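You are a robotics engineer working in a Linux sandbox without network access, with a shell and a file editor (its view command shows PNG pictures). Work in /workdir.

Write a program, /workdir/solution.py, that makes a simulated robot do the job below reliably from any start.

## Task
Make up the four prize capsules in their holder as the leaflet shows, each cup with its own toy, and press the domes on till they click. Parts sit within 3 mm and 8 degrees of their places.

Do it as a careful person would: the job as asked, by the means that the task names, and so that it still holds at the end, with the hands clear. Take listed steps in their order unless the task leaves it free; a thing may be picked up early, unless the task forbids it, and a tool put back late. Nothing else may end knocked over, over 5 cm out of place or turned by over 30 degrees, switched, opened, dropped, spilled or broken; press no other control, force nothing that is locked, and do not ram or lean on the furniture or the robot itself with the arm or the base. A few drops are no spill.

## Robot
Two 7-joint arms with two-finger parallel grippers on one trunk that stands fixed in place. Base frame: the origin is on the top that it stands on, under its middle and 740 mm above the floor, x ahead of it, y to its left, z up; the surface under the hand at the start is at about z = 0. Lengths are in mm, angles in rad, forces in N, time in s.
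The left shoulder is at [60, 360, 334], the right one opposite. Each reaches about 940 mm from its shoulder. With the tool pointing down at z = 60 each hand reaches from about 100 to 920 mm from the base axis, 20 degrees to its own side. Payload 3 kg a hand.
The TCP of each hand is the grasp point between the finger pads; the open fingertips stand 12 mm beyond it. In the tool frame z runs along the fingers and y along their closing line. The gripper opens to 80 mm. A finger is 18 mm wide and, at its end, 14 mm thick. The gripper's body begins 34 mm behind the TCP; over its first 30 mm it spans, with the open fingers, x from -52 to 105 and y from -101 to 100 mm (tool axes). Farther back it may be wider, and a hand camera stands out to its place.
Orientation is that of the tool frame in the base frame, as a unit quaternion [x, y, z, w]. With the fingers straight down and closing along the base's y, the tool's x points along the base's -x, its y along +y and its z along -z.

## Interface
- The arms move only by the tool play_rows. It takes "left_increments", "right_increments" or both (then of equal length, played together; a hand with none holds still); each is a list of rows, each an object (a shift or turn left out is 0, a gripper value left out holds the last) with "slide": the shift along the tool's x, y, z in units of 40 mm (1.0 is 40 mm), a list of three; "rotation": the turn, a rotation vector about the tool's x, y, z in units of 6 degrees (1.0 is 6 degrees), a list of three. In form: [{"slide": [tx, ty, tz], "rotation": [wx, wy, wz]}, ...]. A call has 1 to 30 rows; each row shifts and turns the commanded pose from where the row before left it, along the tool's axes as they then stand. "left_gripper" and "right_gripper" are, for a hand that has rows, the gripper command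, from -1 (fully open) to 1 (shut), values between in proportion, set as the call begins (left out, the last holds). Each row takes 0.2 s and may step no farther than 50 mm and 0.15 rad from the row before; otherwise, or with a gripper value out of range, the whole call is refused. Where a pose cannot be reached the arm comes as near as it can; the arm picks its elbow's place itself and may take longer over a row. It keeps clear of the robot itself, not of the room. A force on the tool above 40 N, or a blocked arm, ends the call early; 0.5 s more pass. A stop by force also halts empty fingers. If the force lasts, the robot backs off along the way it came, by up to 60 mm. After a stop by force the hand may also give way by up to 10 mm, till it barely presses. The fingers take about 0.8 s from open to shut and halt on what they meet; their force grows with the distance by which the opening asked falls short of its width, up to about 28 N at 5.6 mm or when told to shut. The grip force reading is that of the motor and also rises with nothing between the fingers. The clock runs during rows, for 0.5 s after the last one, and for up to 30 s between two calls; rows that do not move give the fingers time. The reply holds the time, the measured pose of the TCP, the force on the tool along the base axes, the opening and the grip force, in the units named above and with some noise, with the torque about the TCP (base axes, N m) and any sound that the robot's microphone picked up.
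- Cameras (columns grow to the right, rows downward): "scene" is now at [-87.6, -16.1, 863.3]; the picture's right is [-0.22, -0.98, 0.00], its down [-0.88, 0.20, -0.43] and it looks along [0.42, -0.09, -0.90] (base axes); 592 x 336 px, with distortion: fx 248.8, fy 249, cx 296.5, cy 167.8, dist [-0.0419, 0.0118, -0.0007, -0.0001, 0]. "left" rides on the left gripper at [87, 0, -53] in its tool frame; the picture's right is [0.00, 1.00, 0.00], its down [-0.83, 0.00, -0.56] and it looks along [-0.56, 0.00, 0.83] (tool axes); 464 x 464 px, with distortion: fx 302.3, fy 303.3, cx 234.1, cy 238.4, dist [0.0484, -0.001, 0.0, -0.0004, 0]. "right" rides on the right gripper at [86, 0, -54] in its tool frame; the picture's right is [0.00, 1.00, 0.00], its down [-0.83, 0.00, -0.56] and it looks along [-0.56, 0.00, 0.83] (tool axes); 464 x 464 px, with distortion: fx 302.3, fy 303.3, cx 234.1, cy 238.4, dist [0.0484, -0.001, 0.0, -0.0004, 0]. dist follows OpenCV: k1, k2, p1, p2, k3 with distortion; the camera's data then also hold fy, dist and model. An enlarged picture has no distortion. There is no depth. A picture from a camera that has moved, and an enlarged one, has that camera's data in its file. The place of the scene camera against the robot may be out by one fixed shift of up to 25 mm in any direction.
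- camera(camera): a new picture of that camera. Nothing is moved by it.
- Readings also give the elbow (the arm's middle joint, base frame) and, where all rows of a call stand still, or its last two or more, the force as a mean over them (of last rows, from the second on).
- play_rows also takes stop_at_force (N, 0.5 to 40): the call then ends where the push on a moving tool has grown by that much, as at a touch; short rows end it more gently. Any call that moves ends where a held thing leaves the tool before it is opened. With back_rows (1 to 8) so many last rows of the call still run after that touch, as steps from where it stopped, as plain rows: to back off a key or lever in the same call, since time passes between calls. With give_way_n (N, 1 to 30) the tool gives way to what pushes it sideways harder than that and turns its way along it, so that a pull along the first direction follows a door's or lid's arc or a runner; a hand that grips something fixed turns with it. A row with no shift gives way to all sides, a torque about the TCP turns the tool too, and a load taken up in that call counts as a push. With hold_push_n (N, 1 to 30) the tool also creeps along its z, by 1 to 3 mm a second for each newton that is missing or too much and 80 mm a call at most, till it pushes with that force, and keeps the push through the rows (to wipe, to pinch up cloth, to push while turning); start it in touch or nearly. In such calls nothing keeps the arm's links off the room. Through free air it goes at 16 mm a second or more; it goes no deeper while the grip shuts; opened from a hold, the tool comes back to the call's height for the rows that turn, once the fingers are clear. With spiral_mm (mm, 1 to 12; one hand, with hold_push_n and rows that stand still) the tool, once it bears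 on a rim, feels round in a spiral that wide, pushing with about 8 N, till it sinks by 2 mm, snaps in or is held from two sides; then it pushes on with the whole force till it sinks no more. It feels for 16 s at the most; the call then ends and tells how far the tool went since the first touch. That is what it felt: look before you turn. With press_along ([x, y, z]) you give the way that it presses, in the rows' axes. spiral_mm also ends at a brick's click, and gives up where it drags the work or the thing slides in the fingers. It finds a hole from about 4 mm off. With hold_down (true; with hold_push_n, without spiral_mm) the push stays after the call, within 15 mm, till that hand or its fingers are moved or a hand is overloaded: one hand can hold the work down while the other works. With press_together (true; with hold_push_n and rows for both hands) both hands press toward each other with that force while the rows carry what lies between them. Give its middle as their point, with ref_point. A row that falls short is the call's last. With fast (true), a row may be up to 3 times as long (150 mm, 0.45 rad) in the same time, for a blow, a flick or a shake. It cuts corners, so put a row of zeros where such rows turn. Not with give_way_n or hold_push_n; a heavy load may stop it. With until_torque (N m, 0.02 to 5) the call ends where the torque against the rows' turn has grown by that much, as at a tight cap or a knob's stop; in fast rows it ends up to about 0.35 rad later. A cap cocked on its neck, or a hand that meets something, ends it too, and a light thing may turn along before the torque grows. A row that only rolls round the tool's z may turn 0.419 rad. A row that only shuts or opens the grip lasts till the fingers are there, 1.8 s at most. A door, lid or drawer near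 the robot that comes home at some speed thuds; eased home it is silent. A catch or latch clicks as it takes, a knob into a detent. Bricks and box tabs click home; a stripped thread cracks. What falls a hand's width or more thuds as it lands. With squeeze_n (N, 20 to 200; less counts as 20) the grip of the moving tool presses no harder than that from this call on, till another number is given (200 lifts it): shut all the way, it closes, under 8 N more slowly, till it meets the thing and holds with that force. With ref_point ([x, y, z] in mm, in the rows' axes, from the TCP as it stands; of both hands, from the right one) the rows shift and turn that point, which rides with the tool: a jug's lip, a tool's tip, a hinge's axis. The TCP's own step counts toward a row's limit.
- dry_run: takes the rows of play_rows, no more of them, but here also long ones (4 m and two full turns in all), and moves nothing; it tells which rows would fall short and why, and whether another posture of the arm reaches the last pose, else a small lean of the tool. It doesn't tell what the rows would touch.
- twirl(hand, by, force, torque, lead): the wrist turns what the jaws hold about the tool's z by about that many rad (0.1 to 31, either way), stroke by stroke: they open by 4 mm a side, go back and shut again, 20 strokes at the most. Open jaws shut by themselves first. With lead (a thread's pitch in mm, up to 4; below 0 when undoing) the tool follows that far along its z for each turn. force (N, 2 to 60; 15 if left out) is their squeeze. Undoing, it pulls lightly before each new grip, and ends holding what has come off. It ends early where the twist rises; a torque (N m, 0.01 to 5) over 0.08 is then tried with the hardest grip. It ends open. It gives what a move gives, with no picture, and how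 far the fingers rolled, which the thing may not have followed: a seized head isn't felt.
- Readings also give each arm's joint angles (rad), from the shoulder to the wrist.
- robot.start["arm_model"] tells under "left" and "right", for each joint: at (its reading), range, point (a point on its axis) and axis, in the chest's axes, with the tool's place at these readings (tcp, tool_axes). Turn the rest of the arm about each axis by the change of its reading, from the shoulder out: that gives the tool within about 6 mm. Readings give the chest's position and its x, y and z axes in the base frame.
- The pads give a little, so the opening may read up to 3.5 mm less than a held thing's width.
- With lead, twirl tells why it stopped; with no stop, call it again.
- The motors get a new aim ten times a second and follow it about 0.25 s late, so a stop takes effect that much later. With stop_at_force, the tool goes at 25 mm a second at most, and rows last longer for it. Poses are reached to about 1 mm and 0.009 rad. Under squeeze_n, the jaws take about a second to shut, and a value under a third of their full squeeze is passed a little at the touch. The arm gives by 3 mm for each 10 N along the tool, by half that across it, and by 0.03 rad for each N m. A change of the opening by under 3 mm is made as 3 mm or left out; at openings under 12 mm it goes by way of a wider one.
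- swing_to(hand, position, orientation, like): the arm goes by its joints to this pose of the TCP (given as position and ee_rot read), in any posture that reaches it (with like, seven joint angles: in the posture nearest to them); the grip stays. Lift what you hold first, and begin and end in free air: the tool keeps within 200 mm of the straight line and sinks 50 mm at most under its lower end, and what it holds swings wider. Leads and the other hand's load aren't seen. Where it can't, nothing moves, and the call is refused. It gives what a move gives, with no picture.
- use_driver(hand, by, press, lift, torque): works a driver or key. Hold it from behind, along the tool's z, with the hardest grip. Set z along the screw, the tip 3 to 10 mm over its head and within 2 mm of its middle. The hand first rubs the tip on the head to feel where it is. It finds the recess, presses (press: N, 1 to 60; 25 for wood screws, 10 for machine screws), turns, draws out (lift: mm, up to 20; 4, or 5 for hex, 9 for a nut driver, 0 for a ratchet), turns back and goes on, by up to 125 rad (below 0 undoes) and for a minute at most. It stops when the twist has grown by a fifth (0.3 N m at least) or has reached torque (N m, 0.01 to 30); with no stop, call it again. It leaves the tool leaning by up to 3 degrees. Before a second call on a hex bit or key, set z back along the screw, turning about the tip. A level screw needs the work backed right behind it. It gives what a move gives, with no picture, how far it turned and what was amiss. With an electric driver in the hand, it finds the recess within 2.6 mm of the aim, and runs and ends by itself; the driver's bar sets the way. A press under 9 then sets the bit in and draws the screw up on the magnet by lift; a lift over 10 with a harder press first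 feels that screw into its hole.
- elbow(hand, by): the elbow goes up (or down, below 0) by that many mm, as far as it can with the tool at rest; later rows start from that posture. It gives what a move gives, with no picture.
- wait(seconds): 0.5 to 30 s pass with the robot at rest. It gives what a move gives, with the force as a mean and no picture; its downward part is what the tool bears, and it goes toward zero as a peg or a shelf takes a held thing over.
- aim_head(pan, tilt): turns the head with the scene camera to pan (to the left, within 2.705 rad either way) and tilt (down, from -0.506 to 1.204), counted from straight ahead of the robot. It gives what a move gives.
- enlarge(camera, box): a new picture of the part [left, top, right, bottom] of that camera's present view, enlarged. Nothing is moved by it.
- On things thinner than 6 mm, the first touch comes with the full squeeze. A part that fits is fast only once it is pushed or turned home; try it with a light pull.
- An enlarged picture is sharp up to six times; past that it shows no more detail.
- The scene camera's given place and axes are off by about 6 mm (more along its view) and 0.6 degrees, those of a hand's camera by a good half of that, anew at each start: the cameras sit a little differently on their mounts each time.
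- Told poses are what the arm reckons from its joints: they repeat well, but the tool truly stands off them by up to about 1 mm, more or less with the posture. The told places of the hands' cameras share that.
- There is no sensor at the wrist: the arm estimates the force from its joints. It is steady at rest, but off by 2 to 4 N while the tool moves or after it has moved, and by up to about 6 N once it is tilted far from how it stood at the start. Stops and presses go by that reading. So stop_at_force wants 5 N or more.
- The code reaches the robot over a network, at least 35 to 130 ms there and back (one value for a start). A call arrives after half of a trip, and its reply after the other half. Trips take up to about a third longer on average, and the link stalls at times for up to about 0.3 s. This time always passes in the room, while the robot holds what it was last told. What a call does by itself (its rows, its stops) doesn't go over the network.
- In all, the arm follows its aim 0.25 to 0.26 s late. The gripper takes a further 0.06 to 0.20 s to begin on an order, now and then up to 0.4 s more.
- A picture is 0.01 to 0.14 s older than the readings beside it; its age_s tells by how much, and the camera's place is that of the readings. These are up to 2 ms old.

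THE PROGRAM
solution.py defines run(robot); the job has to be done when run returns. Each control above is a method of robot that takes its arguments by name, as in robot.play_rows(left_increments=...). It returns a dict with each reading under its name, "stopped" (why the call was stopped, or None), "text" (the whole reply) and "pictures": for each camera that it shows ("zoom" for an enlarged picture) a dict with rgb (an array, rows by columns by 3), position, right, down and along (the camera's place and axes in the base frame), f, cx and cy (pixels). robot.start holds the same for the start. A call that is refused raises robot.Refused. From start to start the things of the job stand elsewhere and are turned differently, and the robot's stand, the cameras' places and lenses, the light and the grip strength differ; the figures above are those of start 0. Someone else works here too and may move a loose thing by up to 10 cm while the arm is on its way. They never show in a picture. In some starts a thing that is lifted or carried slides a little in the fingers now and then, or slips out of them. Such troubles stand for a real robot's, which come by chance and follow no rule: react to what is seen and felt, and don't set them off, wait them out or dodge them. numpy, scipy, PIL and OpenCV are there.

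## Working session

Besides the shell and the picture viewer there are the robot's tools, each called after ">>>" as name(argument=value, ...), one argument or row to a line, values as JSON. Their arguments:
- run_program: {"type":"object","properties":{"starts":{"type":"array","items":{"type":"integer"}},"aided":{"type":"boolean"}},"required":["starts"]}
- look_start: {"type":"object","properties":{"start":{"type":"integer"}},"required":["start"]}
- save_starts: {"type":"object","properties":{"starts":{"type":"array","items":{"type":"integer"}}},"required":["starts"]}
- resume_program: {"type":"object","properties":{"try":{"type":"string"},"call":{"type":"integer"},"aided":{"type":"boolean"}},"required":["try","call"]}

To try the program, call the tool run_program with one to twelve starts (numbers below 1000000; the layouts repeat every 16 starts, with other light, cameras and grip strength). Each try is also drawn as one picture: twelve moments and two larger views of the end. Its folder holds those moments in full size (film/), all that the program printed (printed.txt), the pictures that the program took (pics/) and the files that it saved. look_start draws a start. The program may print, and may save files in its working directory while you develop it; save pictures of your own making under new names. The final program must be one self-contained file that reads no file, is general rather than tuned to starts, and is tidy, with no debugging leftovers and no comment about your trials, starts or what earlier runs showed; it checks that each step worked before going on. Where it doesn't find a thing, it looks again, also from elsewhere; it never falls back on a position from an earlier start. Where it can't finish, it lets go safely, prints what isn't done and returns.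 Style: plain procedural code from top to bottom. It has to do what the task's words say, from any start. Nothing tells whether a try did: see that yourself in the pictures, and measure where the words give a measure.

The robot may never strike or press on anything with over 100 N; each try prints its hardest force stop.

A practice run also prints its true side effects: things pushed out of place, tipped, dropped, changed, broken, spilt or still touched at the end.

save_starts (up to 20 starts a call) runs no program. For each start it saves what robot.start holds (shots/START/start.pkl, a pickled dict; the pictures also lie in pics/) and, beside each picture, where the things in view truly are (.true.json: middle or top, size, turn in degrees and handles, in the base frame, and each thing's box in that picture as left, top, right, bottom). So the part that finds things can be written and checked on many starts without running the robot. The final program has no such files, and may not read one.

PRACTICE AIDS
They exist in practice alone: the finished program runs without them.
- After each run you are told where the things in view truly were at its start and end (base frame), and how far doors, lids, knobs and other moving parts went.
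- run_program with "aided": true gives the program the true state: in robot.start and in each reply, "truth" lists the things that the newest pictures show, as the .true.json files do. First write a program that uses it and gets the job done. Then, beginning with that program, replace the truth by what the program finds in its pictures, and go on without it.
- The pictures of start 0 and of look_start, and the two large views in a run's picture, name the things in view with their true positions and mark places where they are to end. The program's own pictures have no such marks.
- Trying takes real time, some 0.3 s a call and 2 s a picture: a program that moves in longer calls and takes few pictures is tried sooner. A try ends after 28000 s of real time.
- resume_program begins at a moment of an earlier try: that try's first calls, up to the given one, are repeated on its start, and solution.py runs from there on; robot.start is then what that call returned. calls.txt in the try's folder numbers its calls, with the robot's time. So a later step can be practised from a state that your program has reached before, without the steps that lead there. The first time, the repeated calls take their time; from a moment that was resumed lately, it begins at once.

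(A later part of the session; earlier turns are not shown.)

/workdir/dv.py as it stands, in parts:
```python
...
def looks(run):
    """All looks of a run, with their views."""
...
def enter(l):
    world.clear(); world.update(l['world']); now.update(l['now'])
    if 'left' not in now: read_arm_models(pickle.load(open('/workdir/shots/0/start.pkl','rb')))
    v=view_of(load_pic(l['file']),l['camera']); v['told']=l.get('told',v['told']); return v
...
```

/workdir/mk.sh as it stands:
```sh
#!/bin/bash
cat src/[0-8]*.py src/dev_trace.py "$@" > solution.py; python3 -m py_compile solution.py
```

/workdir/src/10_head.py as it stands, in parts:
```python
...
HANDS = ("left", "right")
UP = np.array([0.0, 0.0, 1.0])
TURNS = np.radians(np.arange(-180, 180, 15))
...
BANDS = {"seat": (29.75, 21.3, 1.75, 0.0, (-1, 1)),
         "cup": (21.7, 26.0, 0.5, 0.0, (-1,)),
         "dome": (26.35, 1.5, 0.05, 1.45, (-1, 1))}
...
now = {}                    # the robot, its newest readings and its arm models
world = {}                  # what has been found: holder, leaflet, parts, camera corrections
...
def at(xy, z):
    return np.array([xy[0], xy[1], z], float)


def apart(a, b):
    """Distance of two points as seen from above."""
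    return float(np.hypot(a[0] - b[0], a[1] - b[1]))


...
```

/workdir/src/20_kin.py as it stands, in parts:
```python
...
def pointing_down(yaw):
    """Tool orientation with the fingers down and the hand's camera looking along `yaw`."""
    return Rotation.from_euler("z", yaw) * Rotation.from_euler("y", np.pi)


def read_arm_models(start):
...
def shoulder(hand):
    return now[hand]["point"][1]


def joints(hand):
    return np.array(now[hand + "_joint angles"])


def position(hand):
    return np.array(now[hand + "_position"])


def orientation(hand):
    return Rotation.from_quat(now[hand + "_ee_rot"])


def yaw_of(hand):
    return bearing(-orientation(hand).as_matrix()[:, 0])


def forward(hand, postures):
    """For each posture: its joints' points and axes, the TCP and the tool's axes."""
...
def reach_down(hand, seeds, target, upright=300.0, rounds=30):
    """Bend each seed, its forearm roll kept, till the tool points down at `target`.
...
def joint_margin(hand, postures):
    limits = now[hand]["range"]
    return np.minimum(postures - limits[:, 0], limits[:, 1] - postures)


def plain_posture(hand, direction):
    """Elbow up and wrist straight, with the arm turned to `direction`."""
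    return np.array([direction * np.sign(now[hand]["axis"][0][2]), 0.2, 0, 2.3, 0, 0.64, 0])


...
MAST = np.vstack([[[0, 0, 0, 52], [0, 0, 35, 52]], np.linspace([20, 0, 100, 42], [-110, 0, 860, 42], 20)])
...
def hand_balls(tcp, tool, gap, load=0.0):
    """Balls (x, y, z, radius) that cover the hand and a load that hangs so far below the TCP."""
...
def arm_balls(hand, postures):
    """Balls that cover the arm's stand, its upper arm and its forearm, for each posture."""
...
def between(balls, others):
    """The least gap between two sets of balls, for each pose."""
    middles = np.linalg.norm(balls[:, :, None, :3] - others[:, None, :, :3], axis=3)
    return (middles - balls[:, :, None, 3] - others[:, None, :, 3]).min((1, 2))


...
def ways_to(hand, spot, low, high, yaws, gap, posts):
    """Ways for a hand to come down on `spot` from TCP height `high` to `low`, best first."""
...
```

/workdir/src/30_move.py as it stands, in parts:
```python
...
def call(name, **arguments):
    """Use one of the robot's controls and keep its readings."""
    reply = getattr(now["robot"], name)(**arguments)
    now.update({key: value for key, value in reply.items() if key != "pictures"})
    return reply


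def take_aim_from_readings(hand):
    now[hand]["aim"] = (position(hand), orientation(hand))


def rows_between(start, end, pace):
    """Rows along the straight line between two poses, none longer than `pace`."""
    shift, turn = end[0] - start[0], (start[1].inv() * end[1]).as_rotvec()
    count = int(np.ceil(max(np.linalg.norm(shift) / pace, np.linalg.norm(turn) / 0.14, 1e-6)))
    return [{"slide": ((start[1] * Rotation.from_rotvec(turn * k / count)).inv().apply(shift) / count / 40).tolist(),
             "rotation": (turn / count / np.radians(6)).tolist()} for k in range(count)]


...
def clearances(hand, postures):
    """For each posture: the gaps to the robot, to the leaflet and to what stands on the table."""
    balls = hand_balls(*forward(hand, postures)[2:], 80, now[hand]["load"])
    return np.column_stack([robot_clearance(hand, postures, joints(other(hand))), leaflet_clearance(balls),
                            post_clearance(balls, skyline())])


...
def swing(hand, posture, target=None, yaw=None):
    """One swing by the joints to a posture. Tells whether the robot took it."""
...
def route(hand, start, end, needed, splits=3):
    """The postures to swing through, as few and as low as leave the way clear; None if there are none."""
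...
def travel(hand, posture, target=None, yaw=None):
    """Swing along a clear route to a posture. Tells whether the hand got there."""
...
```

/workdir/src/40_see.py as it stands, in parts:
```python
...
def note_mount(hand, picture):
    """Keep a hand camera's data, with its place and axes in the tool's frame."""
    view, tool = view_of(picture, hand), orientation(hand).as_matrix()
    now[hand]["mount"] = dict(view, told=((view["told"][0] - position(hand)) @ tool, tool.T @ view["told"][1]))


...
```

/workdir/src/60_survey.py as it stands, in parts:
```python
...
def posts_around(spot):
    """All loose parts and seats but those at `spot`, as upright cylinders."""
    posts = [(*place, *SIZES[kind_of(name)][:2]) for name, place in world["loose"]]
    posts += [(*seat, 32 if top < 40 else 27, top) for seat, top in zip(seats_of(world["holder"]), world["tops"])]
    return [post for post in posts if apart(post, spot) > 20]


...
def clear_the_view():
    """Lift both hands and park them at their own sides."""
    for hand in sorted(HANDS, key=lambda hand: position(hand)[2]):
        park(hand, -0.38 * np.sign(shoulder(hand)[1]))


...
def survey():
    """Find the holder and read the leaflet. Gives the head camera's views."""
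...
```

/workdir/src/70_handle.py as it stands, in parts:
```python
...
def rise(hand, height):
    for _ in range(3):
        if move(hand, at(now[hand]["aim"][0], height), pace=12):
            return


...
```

View /workdir/runs/016_start0/film.png

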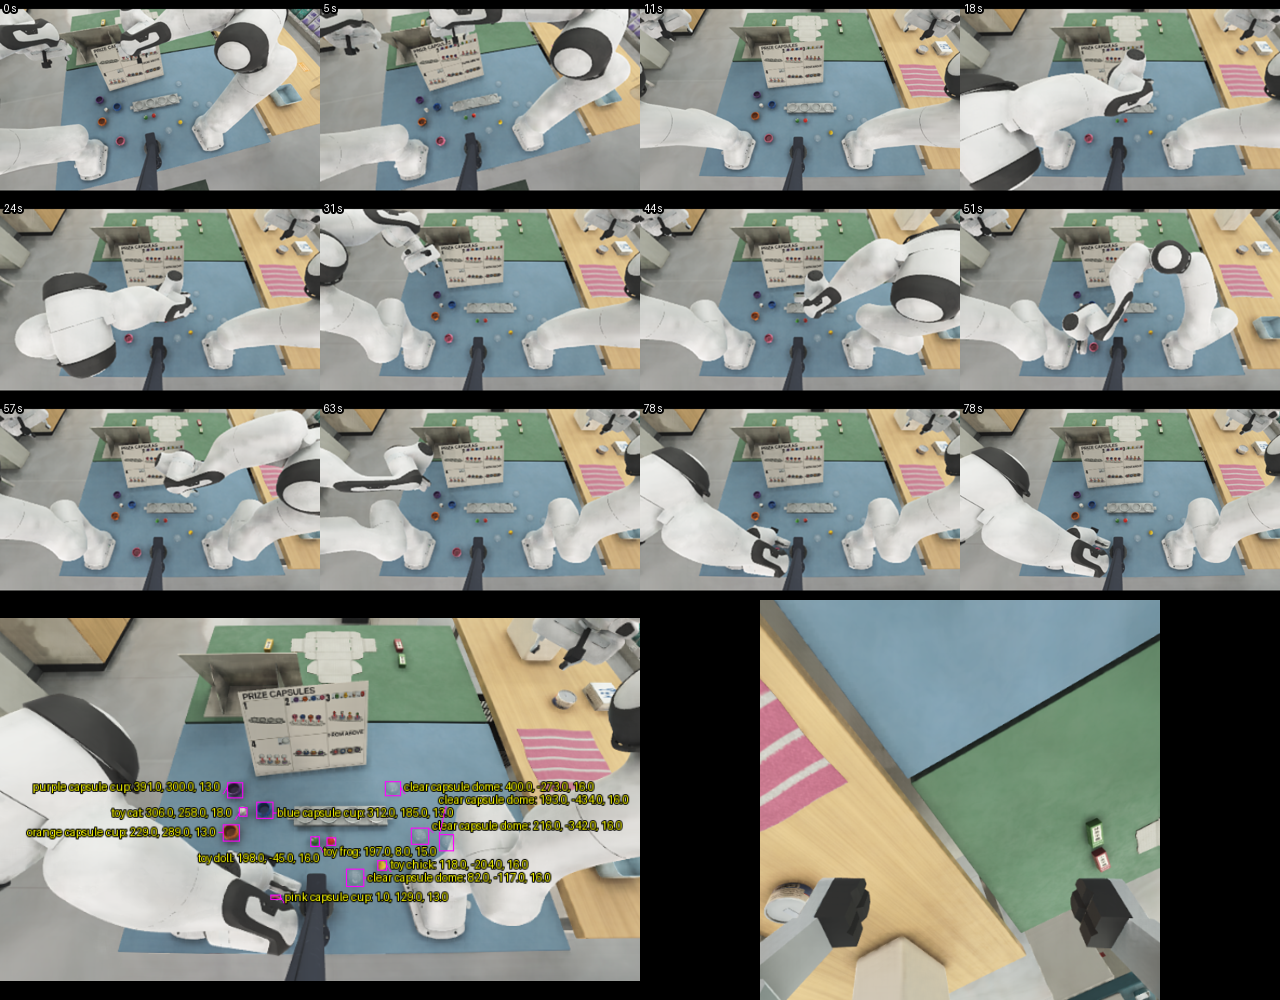

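```bash
cd /workdir && sed -n '38,70p' runs/016_start0/calls.txt | tr '\n' ';'; python3 - <<'E'
from dv import *
import dv
L=looks('runs/016_start0'); enter(L[-1]); print(now['left']['range'].T)
for spot in ((28,150),(1,129)):
  for h in HANDS:
    W=ways_to(h,np.array(spot,float),24,70,TURNS,69,posts_around(np.array([82,184])))
    print(spot,h,len(W))
    for w in W[:5]: print('  ',round(np.degrees(w['yaw'])),w['posture'],round(w['cost'],1),round(w['own'],1))
E
```

```text
38 51.2 s enlarge;39 53.6 s swing_to;40 54.9 s swing_to;41 57.2 s swing_to;42 60.6 s swing_to;43 63.2 s swing_to;44 71.2 s swing_to;45 73.4 s swing_to;46 74.8 s swing_to;47 75.9 s swing_to;48 77.8 s swing_to;[[-2.86 -1.73 -2.86  0.1  -2.86 -0.58 -3.65]
 [ 2.86  1.73  2.86  3.04  2.86  3.12  2.08]]
(28, 150) left 40
   -135 [ 2.68  0.27 -1.26  2.9  -2.1  -0.3   1.2 ] 8.8 25.0
   -120 [ 2.68  0.27 -1.26  2.9  -2.1  -0.3   1.46] 8.8 25.0
   45 [ 2.68  0.27 -1.26  2.9  -2.1  -0.3  -1.94] 8.8 25.0
   120 [ 2.68  0.27 -1.26  2.9  -2.1  -0.3  -0.63] 8.8 25.0
   135 [ 2.68  0.27 -1.26  2.9  -2.1  -0.3  -0.37] 8.8 25.0
(28, 150) right 0
(1, 129) left 15
   -135 [ 0.91  0.34  1.17  2.81  2.1  -0.36 -2.43] 8.2 9.1
   -120 [ 0.91  0.34  1.17  2.81  2.1  -0.36 -2.17] 8.2 9.1
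   -105 [ 0.91  0.34  1.17  2.81  2.1  -0.36 -1.9 ] 8.2 9.1
   -90 [ 0.91  0.34  1.17  2.81  2.1  -0.36 -1.64] 8.2 9.1
   -75 [ 0.91  0.34  1.17  2.81  2.1  -0.36 -1.38] 8.2 9.1
(1, 129) right 0
```

```bash
cd /workdir && cat > e10.py <<'E'


def run(robot):
    now.update(robot.start, robot=robot, snaps=0)
    read_arm_models(robot.start)
    h = "left"
    take_aim_from_readings(h)
    print(position(h), np.degrees(yaw_of(h)), orientation(h).as_matrix()[:, 2], joints(h))
    for spot in ((28, 150), (1, 129)):
        for yaw in (-135, -90, -45, 90):
            a = now[h]["aim"]; b = (at(spot, 70), pointing_down(np.radians(yaw))); c = (at(spot, 24), b[1])
            r = robot.dry_run(left_increments=rows_between(a, b, 25) + rows_between(b, c, 25))
            print(spot, yaw, r["text"][:420])
            try:
                r = robot.swing_to(hand=h, position=b[0].tolist(), orientation=b[1].as_quat().tolist())
                now.update(r); take_aim_from_readings(h); print("   swung", joints(h), position(h))
            except robot.Refused as e:
                print("   ", e)
E
./mk.sh e10.py
```

```text
(no output)
```

>>> resume_program(
  try="016_start0",
  call=48,
)

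```text
start 0: the program ran to its end; ended at 104 s after 16 calls; force stops 0; side effects: none; picture: runs/017_start0/film.png
truly, at the start (base frame, mm): pink capsule cup middle [82.0, 184.0, 13.0], turned 34.0 degrees; toy doll middle [198.0, -45.0, 16.0], turned 23.0 degrees; blue capsule cup middle [312.0, 185.0, 13.0], turned 163.0 degrees; toy cat middle [306.0, 258.0, 18.0], turned 11.0 degrees; orange capsule cup middle [229.0, 289.0, 13.0], turned -108.0 degrees; toy chick middle [118.0, -204.0, 16.0], turned 118.0 degrees; purple capsule cup middle [391.0, 300.0, 13.0], turned -136.0 degrees; toy frog middle [197.0, 8.0, 15.0], turned 126.0 degrees; clear capsule dome middle [216.0, -342.0, 16.0], turned 37.0 degrees; clear capsule dome middle [400.0, -273.0, 16.0], turned 149.0 degrees; clear capsule dome middle [82.0, -117.0, 16.0], turned 34.0 degrees; clear capsule dome middle [193.0, -434.0, 16.0], turned -82.0 degrees; capsule leaflet middle [575.0, 34.0, 133.0], turned -83.0 degrees; gift box leaflet middle [851.0, 280.0, 133.0], turned 90.0 degrees
truly, at the end (base frame, mm): toy doll middle [198.0, -45.0, 16.0], turned 23.0 degrees; blue capsule cup middle [312.0, 185.0, 13.0], turned 163.0 degrees; toy chick middle [118.0, -204.0, 16.0], turned 118.0 degrees; purple capsule cup middle [391.0, 300.0, 13.0], turned -136.0 degrees; toy frog middle [197.0, 8.0, 15.0], turned 126.0 degrees; clear capsule dome middle [216.0, -342.0, 16.0], turned 37.0 degrees; clear capsule dome middle [400.0, -273.0, 16.0], turned 149.0 degrees; clear capsule dome middle [82.0, -117.0, 16.0], turned 34.0 degrees; clear capsule dome middle [193.0, -434.0, 16.0], turned -82.0 degrees
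[ 69.7 129.7  97.3] -21.72622092294219 [ 0.18 -0.13 -0.97] [ 0.82  0.06  1.26  2.96  2.01 -0.31 -0.35]
(28, 150) -135 every row is in reach
   swung [ 0.67  0.04  1.3   2.94  1.6  -0.26 -0.15] [ 78.   63.8 107.3]
(28, 150) -90 left hand would fall short: row 1, 2, 3, 4, 5, 6, 7, 8, 9, 10 (row 1: the arm would meet the robot's body; short by 10.0 mm and 0.105 rad; no clear posture reaches the last pose from here; it does with the tool turned by [0.192, 0.192, 0.0] rad about the base axes)
   swung [ 0.66  0.33  1.37  2.94  1.93 -0.35 -1.51] [ 28.2 149.9  70.2]
(28, 150) -45 every row is in reach
   swung [ 0.55  0.53  1.45  2.99  1.71 -0.53 -0.54] [ 28.4 150.2  70.1]
(28, 150) 90 left hand would fall short: row 19 (row 19: the arm would meet the robot's body; short by 9.0 mm and 0.0 rad; another posture of the arm reaches the last pose)
   swung [ 1.33  0.17  0.52  2.77  2.76 -0.23  0.65] [ 28.2 149.8  70.5]
(1, 129) -135 left hand would fall short: row 5, 6, 7, 8, 9, 10, 11, 12, 13, 14, 15, 18, 19 (row 5: the arm would meet the robot's body; short by 2.0 mm and 0.14 rad; another posture of the arm reaches the last pose)
    it found no way there; nothing moved
(1, 129) -90 left hand would fall short: row 6, 7, 8, 9, 10, 11, 12, 13, 14, 15, 16, 23, 24, 25 (row 6: the arm would meet the robot's body; short by 1.0 mm and 0.105 rad; another posture of the arm reaches the last pose)
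   swung [ 2.79  0.38 -1.24  2.84 -1.99 -0.4   2.03] [  1.2 128.9  70. ]
(1, 129) -45 left hand would fall short: row 1, 2, 3, 4, 5, 6, 7, 8 (row 1: the arm would meet the robot's body; short by 0.0 mm and 0.087 rad; another posture of the arm reaches the last pose)
   swung [ 2.45  0.25 -0.83  2.74 -2.45 -0.29 -2.96] [  1.  129.1  70.1]
(1, 129) 90 left hand would fall short: row 19 (row 19: the arm would meet the robot's body; short by 19.0 mm and 0.0 rad; no clear posture reaches the last pose from here; it does with the tool turned by [-0.192, -0.192, 0.0] rad about the base axes)
   swung [ 2.43  0.25 -0.8   2.73 -2.49 -0.29 -0.56] [  1.2 129.4  70.4]
```

```bash
cd /workdir
cat > e11.py <<'E'


def run(robot):
    now.update(robot.start, robot=robot, snaps=0)
    world.update(loose=[], placed=[], tops=[BANDS["seat"][1]] * 4)
    read_arm_models(robot.start)
    for hand in HANDS:
        take_aim_from_readings(hand)
        note_mount(hand, robot.start["pictures"][hand])
        rise(hand, 390)
    clear_the_view()
    survey()
    rng = np.random.default_rng(1); D = []; h = "left"
    hub = reach_down(h, [plain_posture(h, -0.6)], np.array([340, 170, 170]))[0][0]
    travel(h, hub)
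    n = 0
    while n < 70:
        spot = rng.uniform([-40, -200], [300, 600])
        if np.linalg.norm(spot) < 100 or not (110 < apart(spot, shoulder(h)) < 270 or np.linalg.norm(spot) < 200): continue
        W = ways_to(h, spot, 75, 75, TURNS, 69, [])
        if not W: continue
        w = W[rng.integers(min(len(W), 25))]
        ends = np.array([joints(h), w["posture"]])
        needed = np.minimum(clearances(h, ends).min(0) - [6, 3, 4], [15, 30, 15])
        stops = route(h, *ends, needed)
        if not stops: continue
        n += 1; path = [joints(h)]
        for s in stops: path += list(np.linspace(path[-1], s, int(np.abs(s - path[-1]).max() / 0.45) + 2)[1:])
        done = [path[0]]
        for q in path[1:]:
            before = joints(h); ok = swing(h, q)
            D.append(dict(n=n, before=before, q=q, after=joints(h), ok=ok, idle=joints("right"), stopped=now["stopped"], text=now["text"], pos=position(h)))
            if not ok: break
            done.append(joints(h))
        for q in done[::-1][1:][1::2] + [hub]: swing(h, q)
        if np.abs(joints(h) - hub).max() > 0.3 and not travel(h, hub):
            robot.swing_to(hand=h, position=[340, 170, 170], orientation=[0, 1, 0, 0]); call("wait", seconds=0.5); travel(h, hub)
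        pickle.dump(D, open("probe.pkl", "wb"))
E
./mk.sh e11.py
```

```text
(no output)
```

>>> run_program(
  starts=[0],
)

```text
start 0: the program ran to its end; ended at 892 s after 631 calls; force stops 0; side effects: none; picture: runs/018_start0/film.png
truly, at the start (base frame, mm): pink capsule cup middle [82.0, 184.0, 13.0], turned 34.0 degrees; toy doll middle [198.0, -45.0, 16.0], turned 23.0 degrees; blue capsule cup middle [312.0, 185.0, 13.0], turned 163.0 degrees; toy cat middle [306.0, 258.0, 18.0], turned 11.0 degrees; orange capsule cup middle [229.0, 289.0, 13.0], turned -108.0 degrees; toy chick middle [118.0, -204.0, 16.0], turned 118.0 degrees; purple capsule cup middle [391.0, 300.0, 13.0], turned -136.0 degrees; toy frog middle [197.0, 8.0, 15.0], turned 126.0 degrees; clear capsule dome middle [216.0, -342.0, 16.0], turned 37.0 degrees; clear capsule dome middle [400.0, -273.0, 16.0], turned 149.0 degrees; clear capsule dome middle [82.0, -117.0, 16.0], turned 34.0 degrees; clear capsule dome middle [193.0, -434.0, 16.0], turned -82.0 degrees; capsule leaflet middle [575.0, 34.0, 133.0], turned -83.0 degrees; gift box leaflet middle [851.0, 280.0, 133.0], turned 90.0 degrees
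truly, at the end (base frame, mm): pink capsule cup middle [82.0, 184.0, 13.0], turned 34.0 degrees; toy doll middle [198.0, -45.0, 16.0], turned 23.0 degrees; blue capsule cup middle [312.0, 185.0, 13.0], turned 163.0 degrees; toy cat middle [306.0, 258.0, 18.0], turned 11.0 degrees; orange capsule cup middle [229.0, 289.0, 13.0], turned -108.0 degrees; toy chick middle [118.0, -204.0, 16.0], turned 118.0 degrees; toy frog middle [162.0, 99.0, 15.0], turned 122.0 degrees; clear capsule dome middle [216.0, -342.0, 16.0], turned 37.0 degrees; clear capsule dome middle [400.0, -273.0, 16.0], turned 149.0 degrees; clear capsule dome middle [82.0, -117.0, 16.0], turned 34.0 degrees; clear capsule dome middle [193.0, -434.0, 16.0], turned -82.0 degrees; capsule leaflet middle [575.0, 34.0, 133.0], turned -83.0 degrees
```

```bash
cd /workdir && cat > t_probe.py <<'E'
from dv import *
D=pickle.load(open('runs/018_start0/probe.pkl','rb')); read_arm_models(pickle.load(open('shots/0/start.pkl','rb')))
h='left'
def feats(q):
    stand,upper,lower=arm_balls(h,q); palm=hand_balls(*forward(h,q)[2:],80)
    return np.array([between(palm,stand[:,:10])[0],between(palm,stand[:,10:])[0],between(lower[:,3:],stand[:,:10])[0],between(lower[:,3:],stand[:,10:])[0],between(palm,MAST[None])[0],between(lower,MAST[None])[0],between(upper,MAST[None])[0],between(palm,lower[:,:5])[0],joint_margin(h,q).min()])
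print(len(D),sum(not d['ok'] for d in D)); np.set_printoptions(precision=2,suppress=True)
print('palm-stand palm-sh low-stand low-sh palm-mast low-mast up-mast palm-fore margin')
for d in D:
    if not d['ok']: print(d['n'],d['q'],feats(d['q']).round().astype(int)[:8],round(feats(d['q'])[8],2),np.abs(d['after']-d['before']).max().round(2),d['stopped'])
F=np.array([feats(d['after']) for d in D if d['ok']]); print(np.percentile(F,[0,2,5,10],axis=0))
E=np.array([np.abs(d['after']-d['q']).max() for d in D if d['ok']]); print(np.percentile(E,[50,90,95,100]))
E
python3 t_probe.py
```

```text
383 27
palm-stand palm-sh low-stand low-sh palm-mast low-mast up-mast palm-fore margin
6 [-0.52 -0.23  0.95  2.9  -1.16  0.23 -0.09] [168 168  98  50 267 223 168  11] 0.14 0.0 None
10 [-0.16 -0.22  0.9   2.91 -1.15  0.23 -0.47] [156 156  94  49 201 166 167  11] 0.12 0.0 None
13 [-0.43  0.33  1.56  2.88 -1.07  1.42 -1.41] [108  95 104  39 124  48 267  11] 0.16 0.0 None
15 [-0.15 -0.41 -0.8   2.99 -1.69  0.05 -1.79] [164 151  70  33 497 311 240  11] 0.05 0.0 None
18 [ 1.2  -0.27 -1.26  3.01 -1.31 -0.18 -0.34] [146 136  60   6 274 327 267  11] 0.03 0.0 None
19 [ 1.62 -0.31 -0.98  2.97 -1.31  0.08  0.7 ] [152 162  76  29  98 170 267  11] 0.06 0.0 None
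22 [-0.13 -0.62  0.66  2.98 -1.02  0.02 -1.12] [187 160  74  43 267 191 148  11] 0.05 0.0 None
23 [ 1.11 -0.86 -0.95  2.97 -1.56  0.53 -1.4 ] [188 148  75  32 330 306 267  11] 0.07 0.0 None
26 [ 1.26 -0.88 -1.02  2.98 -1.56  0.7  -1.75] [187 148  73  26 290 283 267  11] 0.06 0.0 None
28 [-1.03 -0.22  1.09  2.91 -1.35  0.18 -0.18] [143 152  95  41 349 245 198  11] 0.13 0.0 None
34 [-0.3  -0.43 -0.89  2.96 -1.67  0.15 -0.62] [149 146  78  35 516 298 219  11] 0.08 0.0 None
35 [-0.42 -0.45 -1.1   2.95 -1.4   0.22  0.82] [164 158  82  29 547 285 202  11] 0.09 0.0 None
36 [ 0.36 -0.87 -0.82  3.01 -1.69 -0.16 -0.24] [145 141  63  26 382 382 267  11] 0.03 0.0 None
39 [-0.53 -0.29 -0.8   2.98 -1.8  -0.06 -0.53] [120 140  73  34 492 300 217  11] 0.06 0.0 None
41 [-0.09 -0.26  1.3   2.92 -0.9   0.43 -0.08] [144 165  93  32  86  39 160  11] 0.12 0.0 None
42 [ 1.55 -0.32 -0.94  2.98 -1.66  0.13 -0.87] [140 142  72  28 147 165 267  11] 0.06 0.0 None
44 [ 1.22  0.04 -0.89  2.92 -2.31 -0.09  0.1 ] [ 44 115  85  49 216 236 233  11] 0.12 0.0 None
46 [-0.21  0.09  1.08  2.93  2.7  -0.19 -1.83] [ 12  69  58  17 179 140 217  11] 0.11 0.0 None
48 [ 0.54  0.75  1.05  2.18 -1.05  0.8  -2.46] [407 387 288 241  87  14 200  11] 0.86 0.0 None
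54 [-0.77  0.08  1.24  2.96  2.7  -0.18  1.43] [ 13  58  49   0 273 228 252  11] 0.08 0.0 None
55 [ 1.27  0.03  0.83  2.88  2.19 -0.21 -1.71] [ 61 131 104  64  22   7 192  11] 0.16 0.0 None
56 [ 1.4  -0.33 -0.82  2.97 -1.56  0.14 -1.98] [174 160  73  37 121 181 267  11] 0.06 0.0 None
57 [ 1.56  0.43  0.    2.24  0.    0.47 -1.06] [370 418 274 278  47  -6  69  11] 0.8 0.0 None
60 [-0.51  1.37  1.39  2.91 -1.7   1.33 -0.75] [110 138  88  31   5  29 267  11] 0.13 0.0 None
63 [ 1.06  0.17  1.06  2.86  2.5  -0.24 -2.5 ] [ 14  94  89  49  71  11 170  11] 0.17 0.0 None
65 [ 0.99  0.54  0.62  2.21 -0.6   0.56  1.02] [371 391 281 254  48  -8 112  11] 0.83 0.0 None
70 [-0.32 -0.41 -0.87  2.96 -1.67  0.12 -0.44] [147 149  79  38 509 299 219  11] 0.08 0.0 None
[[ 34.31  73.84  57.9   16.36  -9.54 -15.5   63.8   10.58   0.02]
 [ 48.33  95.17  64.01  27.89  12.24   8.01 129.17  10.6    0.03]
 [ 63.06 109.66  65.4   31.47  33.4   20.03 139.88  10.6    0.03]
 [ 87.76 126.09  69.64  36.24  58.1   60.07 174.7   10.61   0.05]]
[0.02 0.12 0.2  0.36]
```

```bash
cd /workdir && cat > t_probe.py <<'E'
from dv import *
D=pickle.load(open('runs/018_start0/probe.pkl','rb')); read_arm_models(pickle.load(open('shots/0/start.pkl','rb')))
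h='left'
print(now['left']['range'].T,now['right']['range'].T)
for hh in HANDS:
    P,A,tcp,tool=forward(hh,np.array([0,0,0,1.57,0,1.57,0])); print(hh,P[0].round().tolist(),A[0].round(1).tolist(),tcp.round())
Q=np.array([d['after'] if d['ok'] else d['q'] for d in D]); ok=np.array([d['ok'] for d in D])
P,A,tcp,tool=forward(h,Q)
def strung(rods,n=6): return np.stack([np.column_stack([a+s*(b-a),np.full(len(a),r)]) for a,b,r in rods for s in np.linspace(0,1,n)],1)
top,elbow,wrist=P[:,1],P[:,3],P[:,5]; foot=top*[1,1,0]
for sg in (1,-1):
    side=sg*A[:,5]; back=A[:,4]*np.sign(((elbow-wrist)*A[:,4]).sum(1))[:,None]
    w0=wrist-side*((wrist-P[:,4])*side).sum(1)[:,None]
    low=strung([(w0,w0+80*side,52),(w0+95*side+50*back,w0+75*side+150*back,25),(w0+50*side+180*back,w0+230*back,50),(w0+230*back,w0+300*back,56),(tcp-245*tool[:,:,2],tcp-160*tool[:,:,2],46)])
    st=strung([(foot+40*UP,foot+100*UP,80),(foot+150*UP,top,60),(top-80*A[:,1],top+80*A[:,1],55)])
    up=strung([(top,top+170*A[:,2]*np.sign(((elbow-top)*A[:,2]).sum(1))[:,None],56)])
    palm=hand_balls(tcp,tool,80)
    F=np.column_stack([between(low[:,:12],st),between(low[:,:12],up),between(low[:,24:],st),between(low,MAST[None]),between(palm,st),between(palm,MAST[None])])
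    print('sign',sg); print(np.percentile(F[ok],[0,1,3,10],axis=0).round())
    if sg==int(sys.argv[1]): print(F[~ok].round().astype(int).tolist())
    print('refused min',np.sort(F[~ok].min(1)).round())
E
python3 t_probe.py 1
```

```text
[[-2.86 -1.73 -2.86  0.1  -2.86 -0.58 -3.65]
 [ 2.86  1.73  2.86  3.04  2.86  3.12  2.08]] [[-2.86 -1.73 -2.86  0.1  -2.86 -0.58 -3.65]
 [ 2.86  1.73  2.86  3.04  2.86  3.12  2.08]]
left [[60.0, 360.0, 334.0], [60.0, 360.0, 334.0], [60.0, 360.0, 650.0], [142.0, 360.0, 650.0], [526.0, 360.0, 733.0], [526.0, 360.0, 733.0], [614.0, 360.0, 626.0]] [[0.0, 0.0, -1.0], [-0.0, 1.0, 0.0], [-0.0, -0.0, -1.0], [-0.0, 1.0, -0.0], [-1.0, -0.0, -0.0], [-0.0, 1.0, -0.0], [-0.0, -0.0, 1.0]] [[615. 360. 526.]]
right [[60.0, -360.0, 334.0], [60.0, -360.0, 334.0], [60.0, -360.0, 650.0], [143.0, -360.0, 650.0], [526.0, -360.0, 733.0], [526.0, -360.0, 733.0], [615.0, -360.0, 626.0]] [[0.0, 0.0, 1.0], [-0.0, 1.0, 0.0], [-0.0, 0.0, 1.0], [-0.0, 1.0, -0.0], [1.0, 0.0, 0.0], [-0.0, 1.0, -0.0], [0.0, -0.0, -1.0]] [[ 615. -360.  526.]]
sign 1
[[-16.  35.  24.   1.  34. -10.]
 [ -5.  40.  41.  30.  45.   6.]
 [  3.  43.  53.  46.  50.  24.]
 [ 25.  67.  89.  80.  88.  58.]]
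[[92, 150, 125, 248, 166, 267], [90, 145, 123, 166, 155, 201], [79, 157, 131, 48, 93, 124], [76, 121, 109, 405, 153, 497], [45, 114, 82, 332, 135, 274], [68, 126, 123, 170, 152, 98], [86, 122, 115, 174, 160, 267], [71, 127, 127, 306, 146, 330], [65, 125, 124, 283, 147, 290], [82, 147, 103, 308, 143, 349], [77, 129, 112, 401, 146, 516], [68, 133, 120, 394, 157, 547], [68, 114, 94, 386, 143, 382], [77, 123, 98, 406, 122, 492], [71, 144, 137, 39, 144, 86], [69, 124, 104, 165, 142, 147], [90, 143, 64, 236, 44, 216], [46, 113, 16, 114, 12, 179], [305, 304, 367, 65, 383, 87], [37, 107, -2, 199, 13, 273], [34, 89, 86, 50, 61, 22], [78, 125, 122, 181, 162, 121], [315, 252, 434, 12, 370, 47], [70, 146, 119, 29, 110, 5], [52, 111, 48, 61, 14, 71], [321, 285, 397, 30, 371, 48], [80, 131, 114, 403, 149, 509]]
refused min [-2.  5. 12. 12. 14. 22. 30. 39. 44. 45. 48. 65. 65. 68. 68. 68. 69. 71. 76. 77. 77. 78. 80. 82. 86. 90. 92.]
sign -1
[[ 17.  39.  24. -42.  34. -10.]
 [ 21.  42.  41. -21.  45.   6.]
 [ 28.  44.  53. -10.  50.  24.]
 [ 51.  76.  89.  38.  88.  58.]]
refused min [-36. -35. -17. -17. -16. -15.  -8.  -8.  -7.  -7.  -2.  -2.  -1.   0.   0.   1.   3.   4.   8.  10.  11.  12.  13.  13.  14.  19.  26.]
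```

```bash
cd /workdir && cat >> t_probe.py <<'E'
d=np.linalg.norm(low[:,:,None,:3]-MAST[:,:3],axis=3)-low[:,:,None,3]-MAST[:,3]
for k in np.argsort(F[:,3])[:34]:
    i,j=np.unravel_index(d[k].argmin(),d[k].shape); print('ok ' if ok[k] else 'REF',D[k]['n'],round(F[k,3]),'rod',i//6,i%6,low[k,i,:3].round(),MAST[j,:3].round(), 'others',np.delete(F[k],3).min().round(),(D[k]['after']-D[k]['q']).round(2) if ok[k] and np.abs(D[k]['after']-D[k]['q']).max()>.1 else '')
print(F[~ok].round().astype(int).tolist())
E
python3 t_probe.py 0 | tail -35
```

```text
ok  48 -42 rod 0 5 [ 36.  -6. 314.] [-14.   0. 300.] others 34.0 
REF 57 -36 rod 2 0 [ 15. -14. 442.] [-35.   0. 420.] others 47.0 
REF 65 -35 rod 1 1 [ -5. -27. 341.] [-21.   0. 340.] others 48.0 
ok  61 -24 rod 0 5 [ 54. -26. 282.] [ -7.   0. 260.] others 9.0 
ok  53 -21 rod 0 5 [ 62.  -3. 282.] [ -7.   0. 260.] others 8.0 
ok  55 -21 rod 0 5 [  2.  68. 353.] [-21.   0. 340.] others 5.0 
ok  48 -21 rod 0 5 [ 57.   8. 316.] [-14.   0. 300.] others 44.0 
REF 63 -17 rod 0 5 [-51.  65. 282.] [-14.   0. 300.] others 14.0 
REF 55 -17 rod 0 5 [-65.  56. 312.] [-14.   0. 300.] others 22.0 
ok  3 -16 rod 0 5 [ 66.  16. 282.] [ -7.   0. 260.] others 12.0 
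ok  53 -16 rod 0 5 [ 64.   4. 295.] [-14.   0. 300.] others 13.0 
REF 48 -15 rod 0 5 [ 39. -58. 297.] [-14.   0. 300.] others 87.0 
ok  52 -15 rod 0 5 [ 54.  37. 317.] [-14.   0. 300.] others 23.0 
ok  53 -13 rod 0 5 [ 64.   7. 318.] [-14.   0. 300.] others 27.0 
ok  52 -13 rod 0 5 [ 64.  18. 307.] [-14.   0. 300.] others -9.0 
ok  63 -11 rod 0 5 [-40.  81. 364.] [-28.   0. 380.] others 25.0 
ok  63 -9 rod 0 5 [-17.  83. 412.] [-35.   0. 420.] others 12.0 
ok  53 -6 rod 0 5 [ 60.  42. 322.] [-14.   0. 300.] others 30.0 
ok  52 -4 rod 0 5 [ 80.  -6. 281.] [ -7.   0. 260.] others -10.0 
ok  55 -3 rod 0 5 [-53.  85. 333.] [-21.   0. 340.] others 27.0 
ok  59 -2 rod 0 5 [ 78.  26. 282.] [ -7.   0. 260.] others 1.0 
ok  59 -2 rod 0 5 [ 64.  46. 315.] [-14.   0. 300.] others 41.0 
ok  59 -1 rod 0 5 [ 71.  37. 296.] [-14.   0. 300.] others 11.0 
ok  60 1 rod 4 0 [ 79. -15. 278.] [ -7.   0. 260.] others 58.0 
ok  31 3 rod 0 5 [ 83.  23. 283.] [ -7.   0. 260.] others 51.0 
ok  48 4 rod 0 5 [ 78.  22. 328.] [-14.   0. 300.] others 75.0 
ok  63 14 rod 0 5 [-79.  91. 328.] [-21.   0. 340.] others 38.0 
ok  53 16 rod 0 5 [ 57.  77. 333.] [-14.   0. 300.] others 51.0 
ok  59 16 rod 0 5 [ 81.  52. 320.] [-14.   0. 300.] others 69.0 
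ok  63 17 rod 0 5 [ 49.  74. 408.] [-28.   0. 380.] others 50.0 
ok  60 18 rod 4 0 [ 83. -42. 302.] [-14.   0. 300.] others 45.0 
ok  30 18 rod 0 5 [ 96.  20. 312.] [-14.   0. 300.] others 27.0 
ok  55 18 rod 0 5 [ 62.  68. 373.] [-21.   0. 340.] others 42.0 
ok  65 21 rod 0 5 [ 99. -19. 310.] [-14.   0. 300.] others 61.0 
[[13, 74, 125, 244, 166, 267], [11, 71, 123, 166, 155, 201], [19, 83, 131, 48, 93, 124], [0, 43, 109, 400, 153, 497], [-16, 41, 82, 303, 135, 274], [13, 51, 123, 170, 152, 98], [10, 63, 115, 174, 160, 267], [-1, 48, 127, 306, 146, 330], [-8, 45, 124, 283, 147, 290], [1, 67, 103, 307, 143, 349], [0, 50, 112, 401, 146, 516], [3, 55, 120, 394, 157, 547], [-7, 36, 94, 382, 143, 382], [-2, 48, 98, 405, 122, 492], [14, 84, 137, 39, 144, 86], [-8, 45, 104, 165, 142, 147], [26, 88, 64, 236, 44, 216], [76, 140, 16, 185, 12, 179], [211, 207, 367, -15, 383, 87], [61, 131, -2, 278, 13, 273], [106, 157, 86, -17, 61, 22], [8, 46, 122, 181, 162, 121], [315, 252, 434, -36, 370, 47], [-7, 64, 119, 29, 110, 5], [96, 161, 48, -17, 14, 71], [244, 223, 397, -35, 371, 48], [4, 52, 114, 403, 149, 509]]
```

```bash
cd /workdir && ls && wc -l src/*
```

```text
__pycache__
ba.py
build.sh
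devlib.py
dv.py
e10.py
e11.py
e2.py
e3.py
e4.py
e5.py
e6.py
e7.py
e8.py
e9.py
fix2_left.npy
fix2_right.npy
fix_left.npy
fix_right.npy
mk.sh
mont.py
pics
prof.py
prof2.py
prof3.py
runs
shots
solution.py
src
start0
t_band.py
t_cal.py
t_col.py
t_eye.py
t_find.py
t_hard.py
t_kin.py
t_kin2.py
t_lean.py
t_mos.py
t_probe.py
t_r2.py
t_route.py
tab.py
tr.sh
vis.py
   81 src/10_head.py
  200 src/20_kin.py
  147 src/30_move.py
  123 src/40_see.py
  133 src/50_find.py
  140 src/55_measure.py
  118 src/60_survey.py
  235 src/70_handle.py
   78 src/80_job.py
   46 src/dev_trace.py
 1301 total
```

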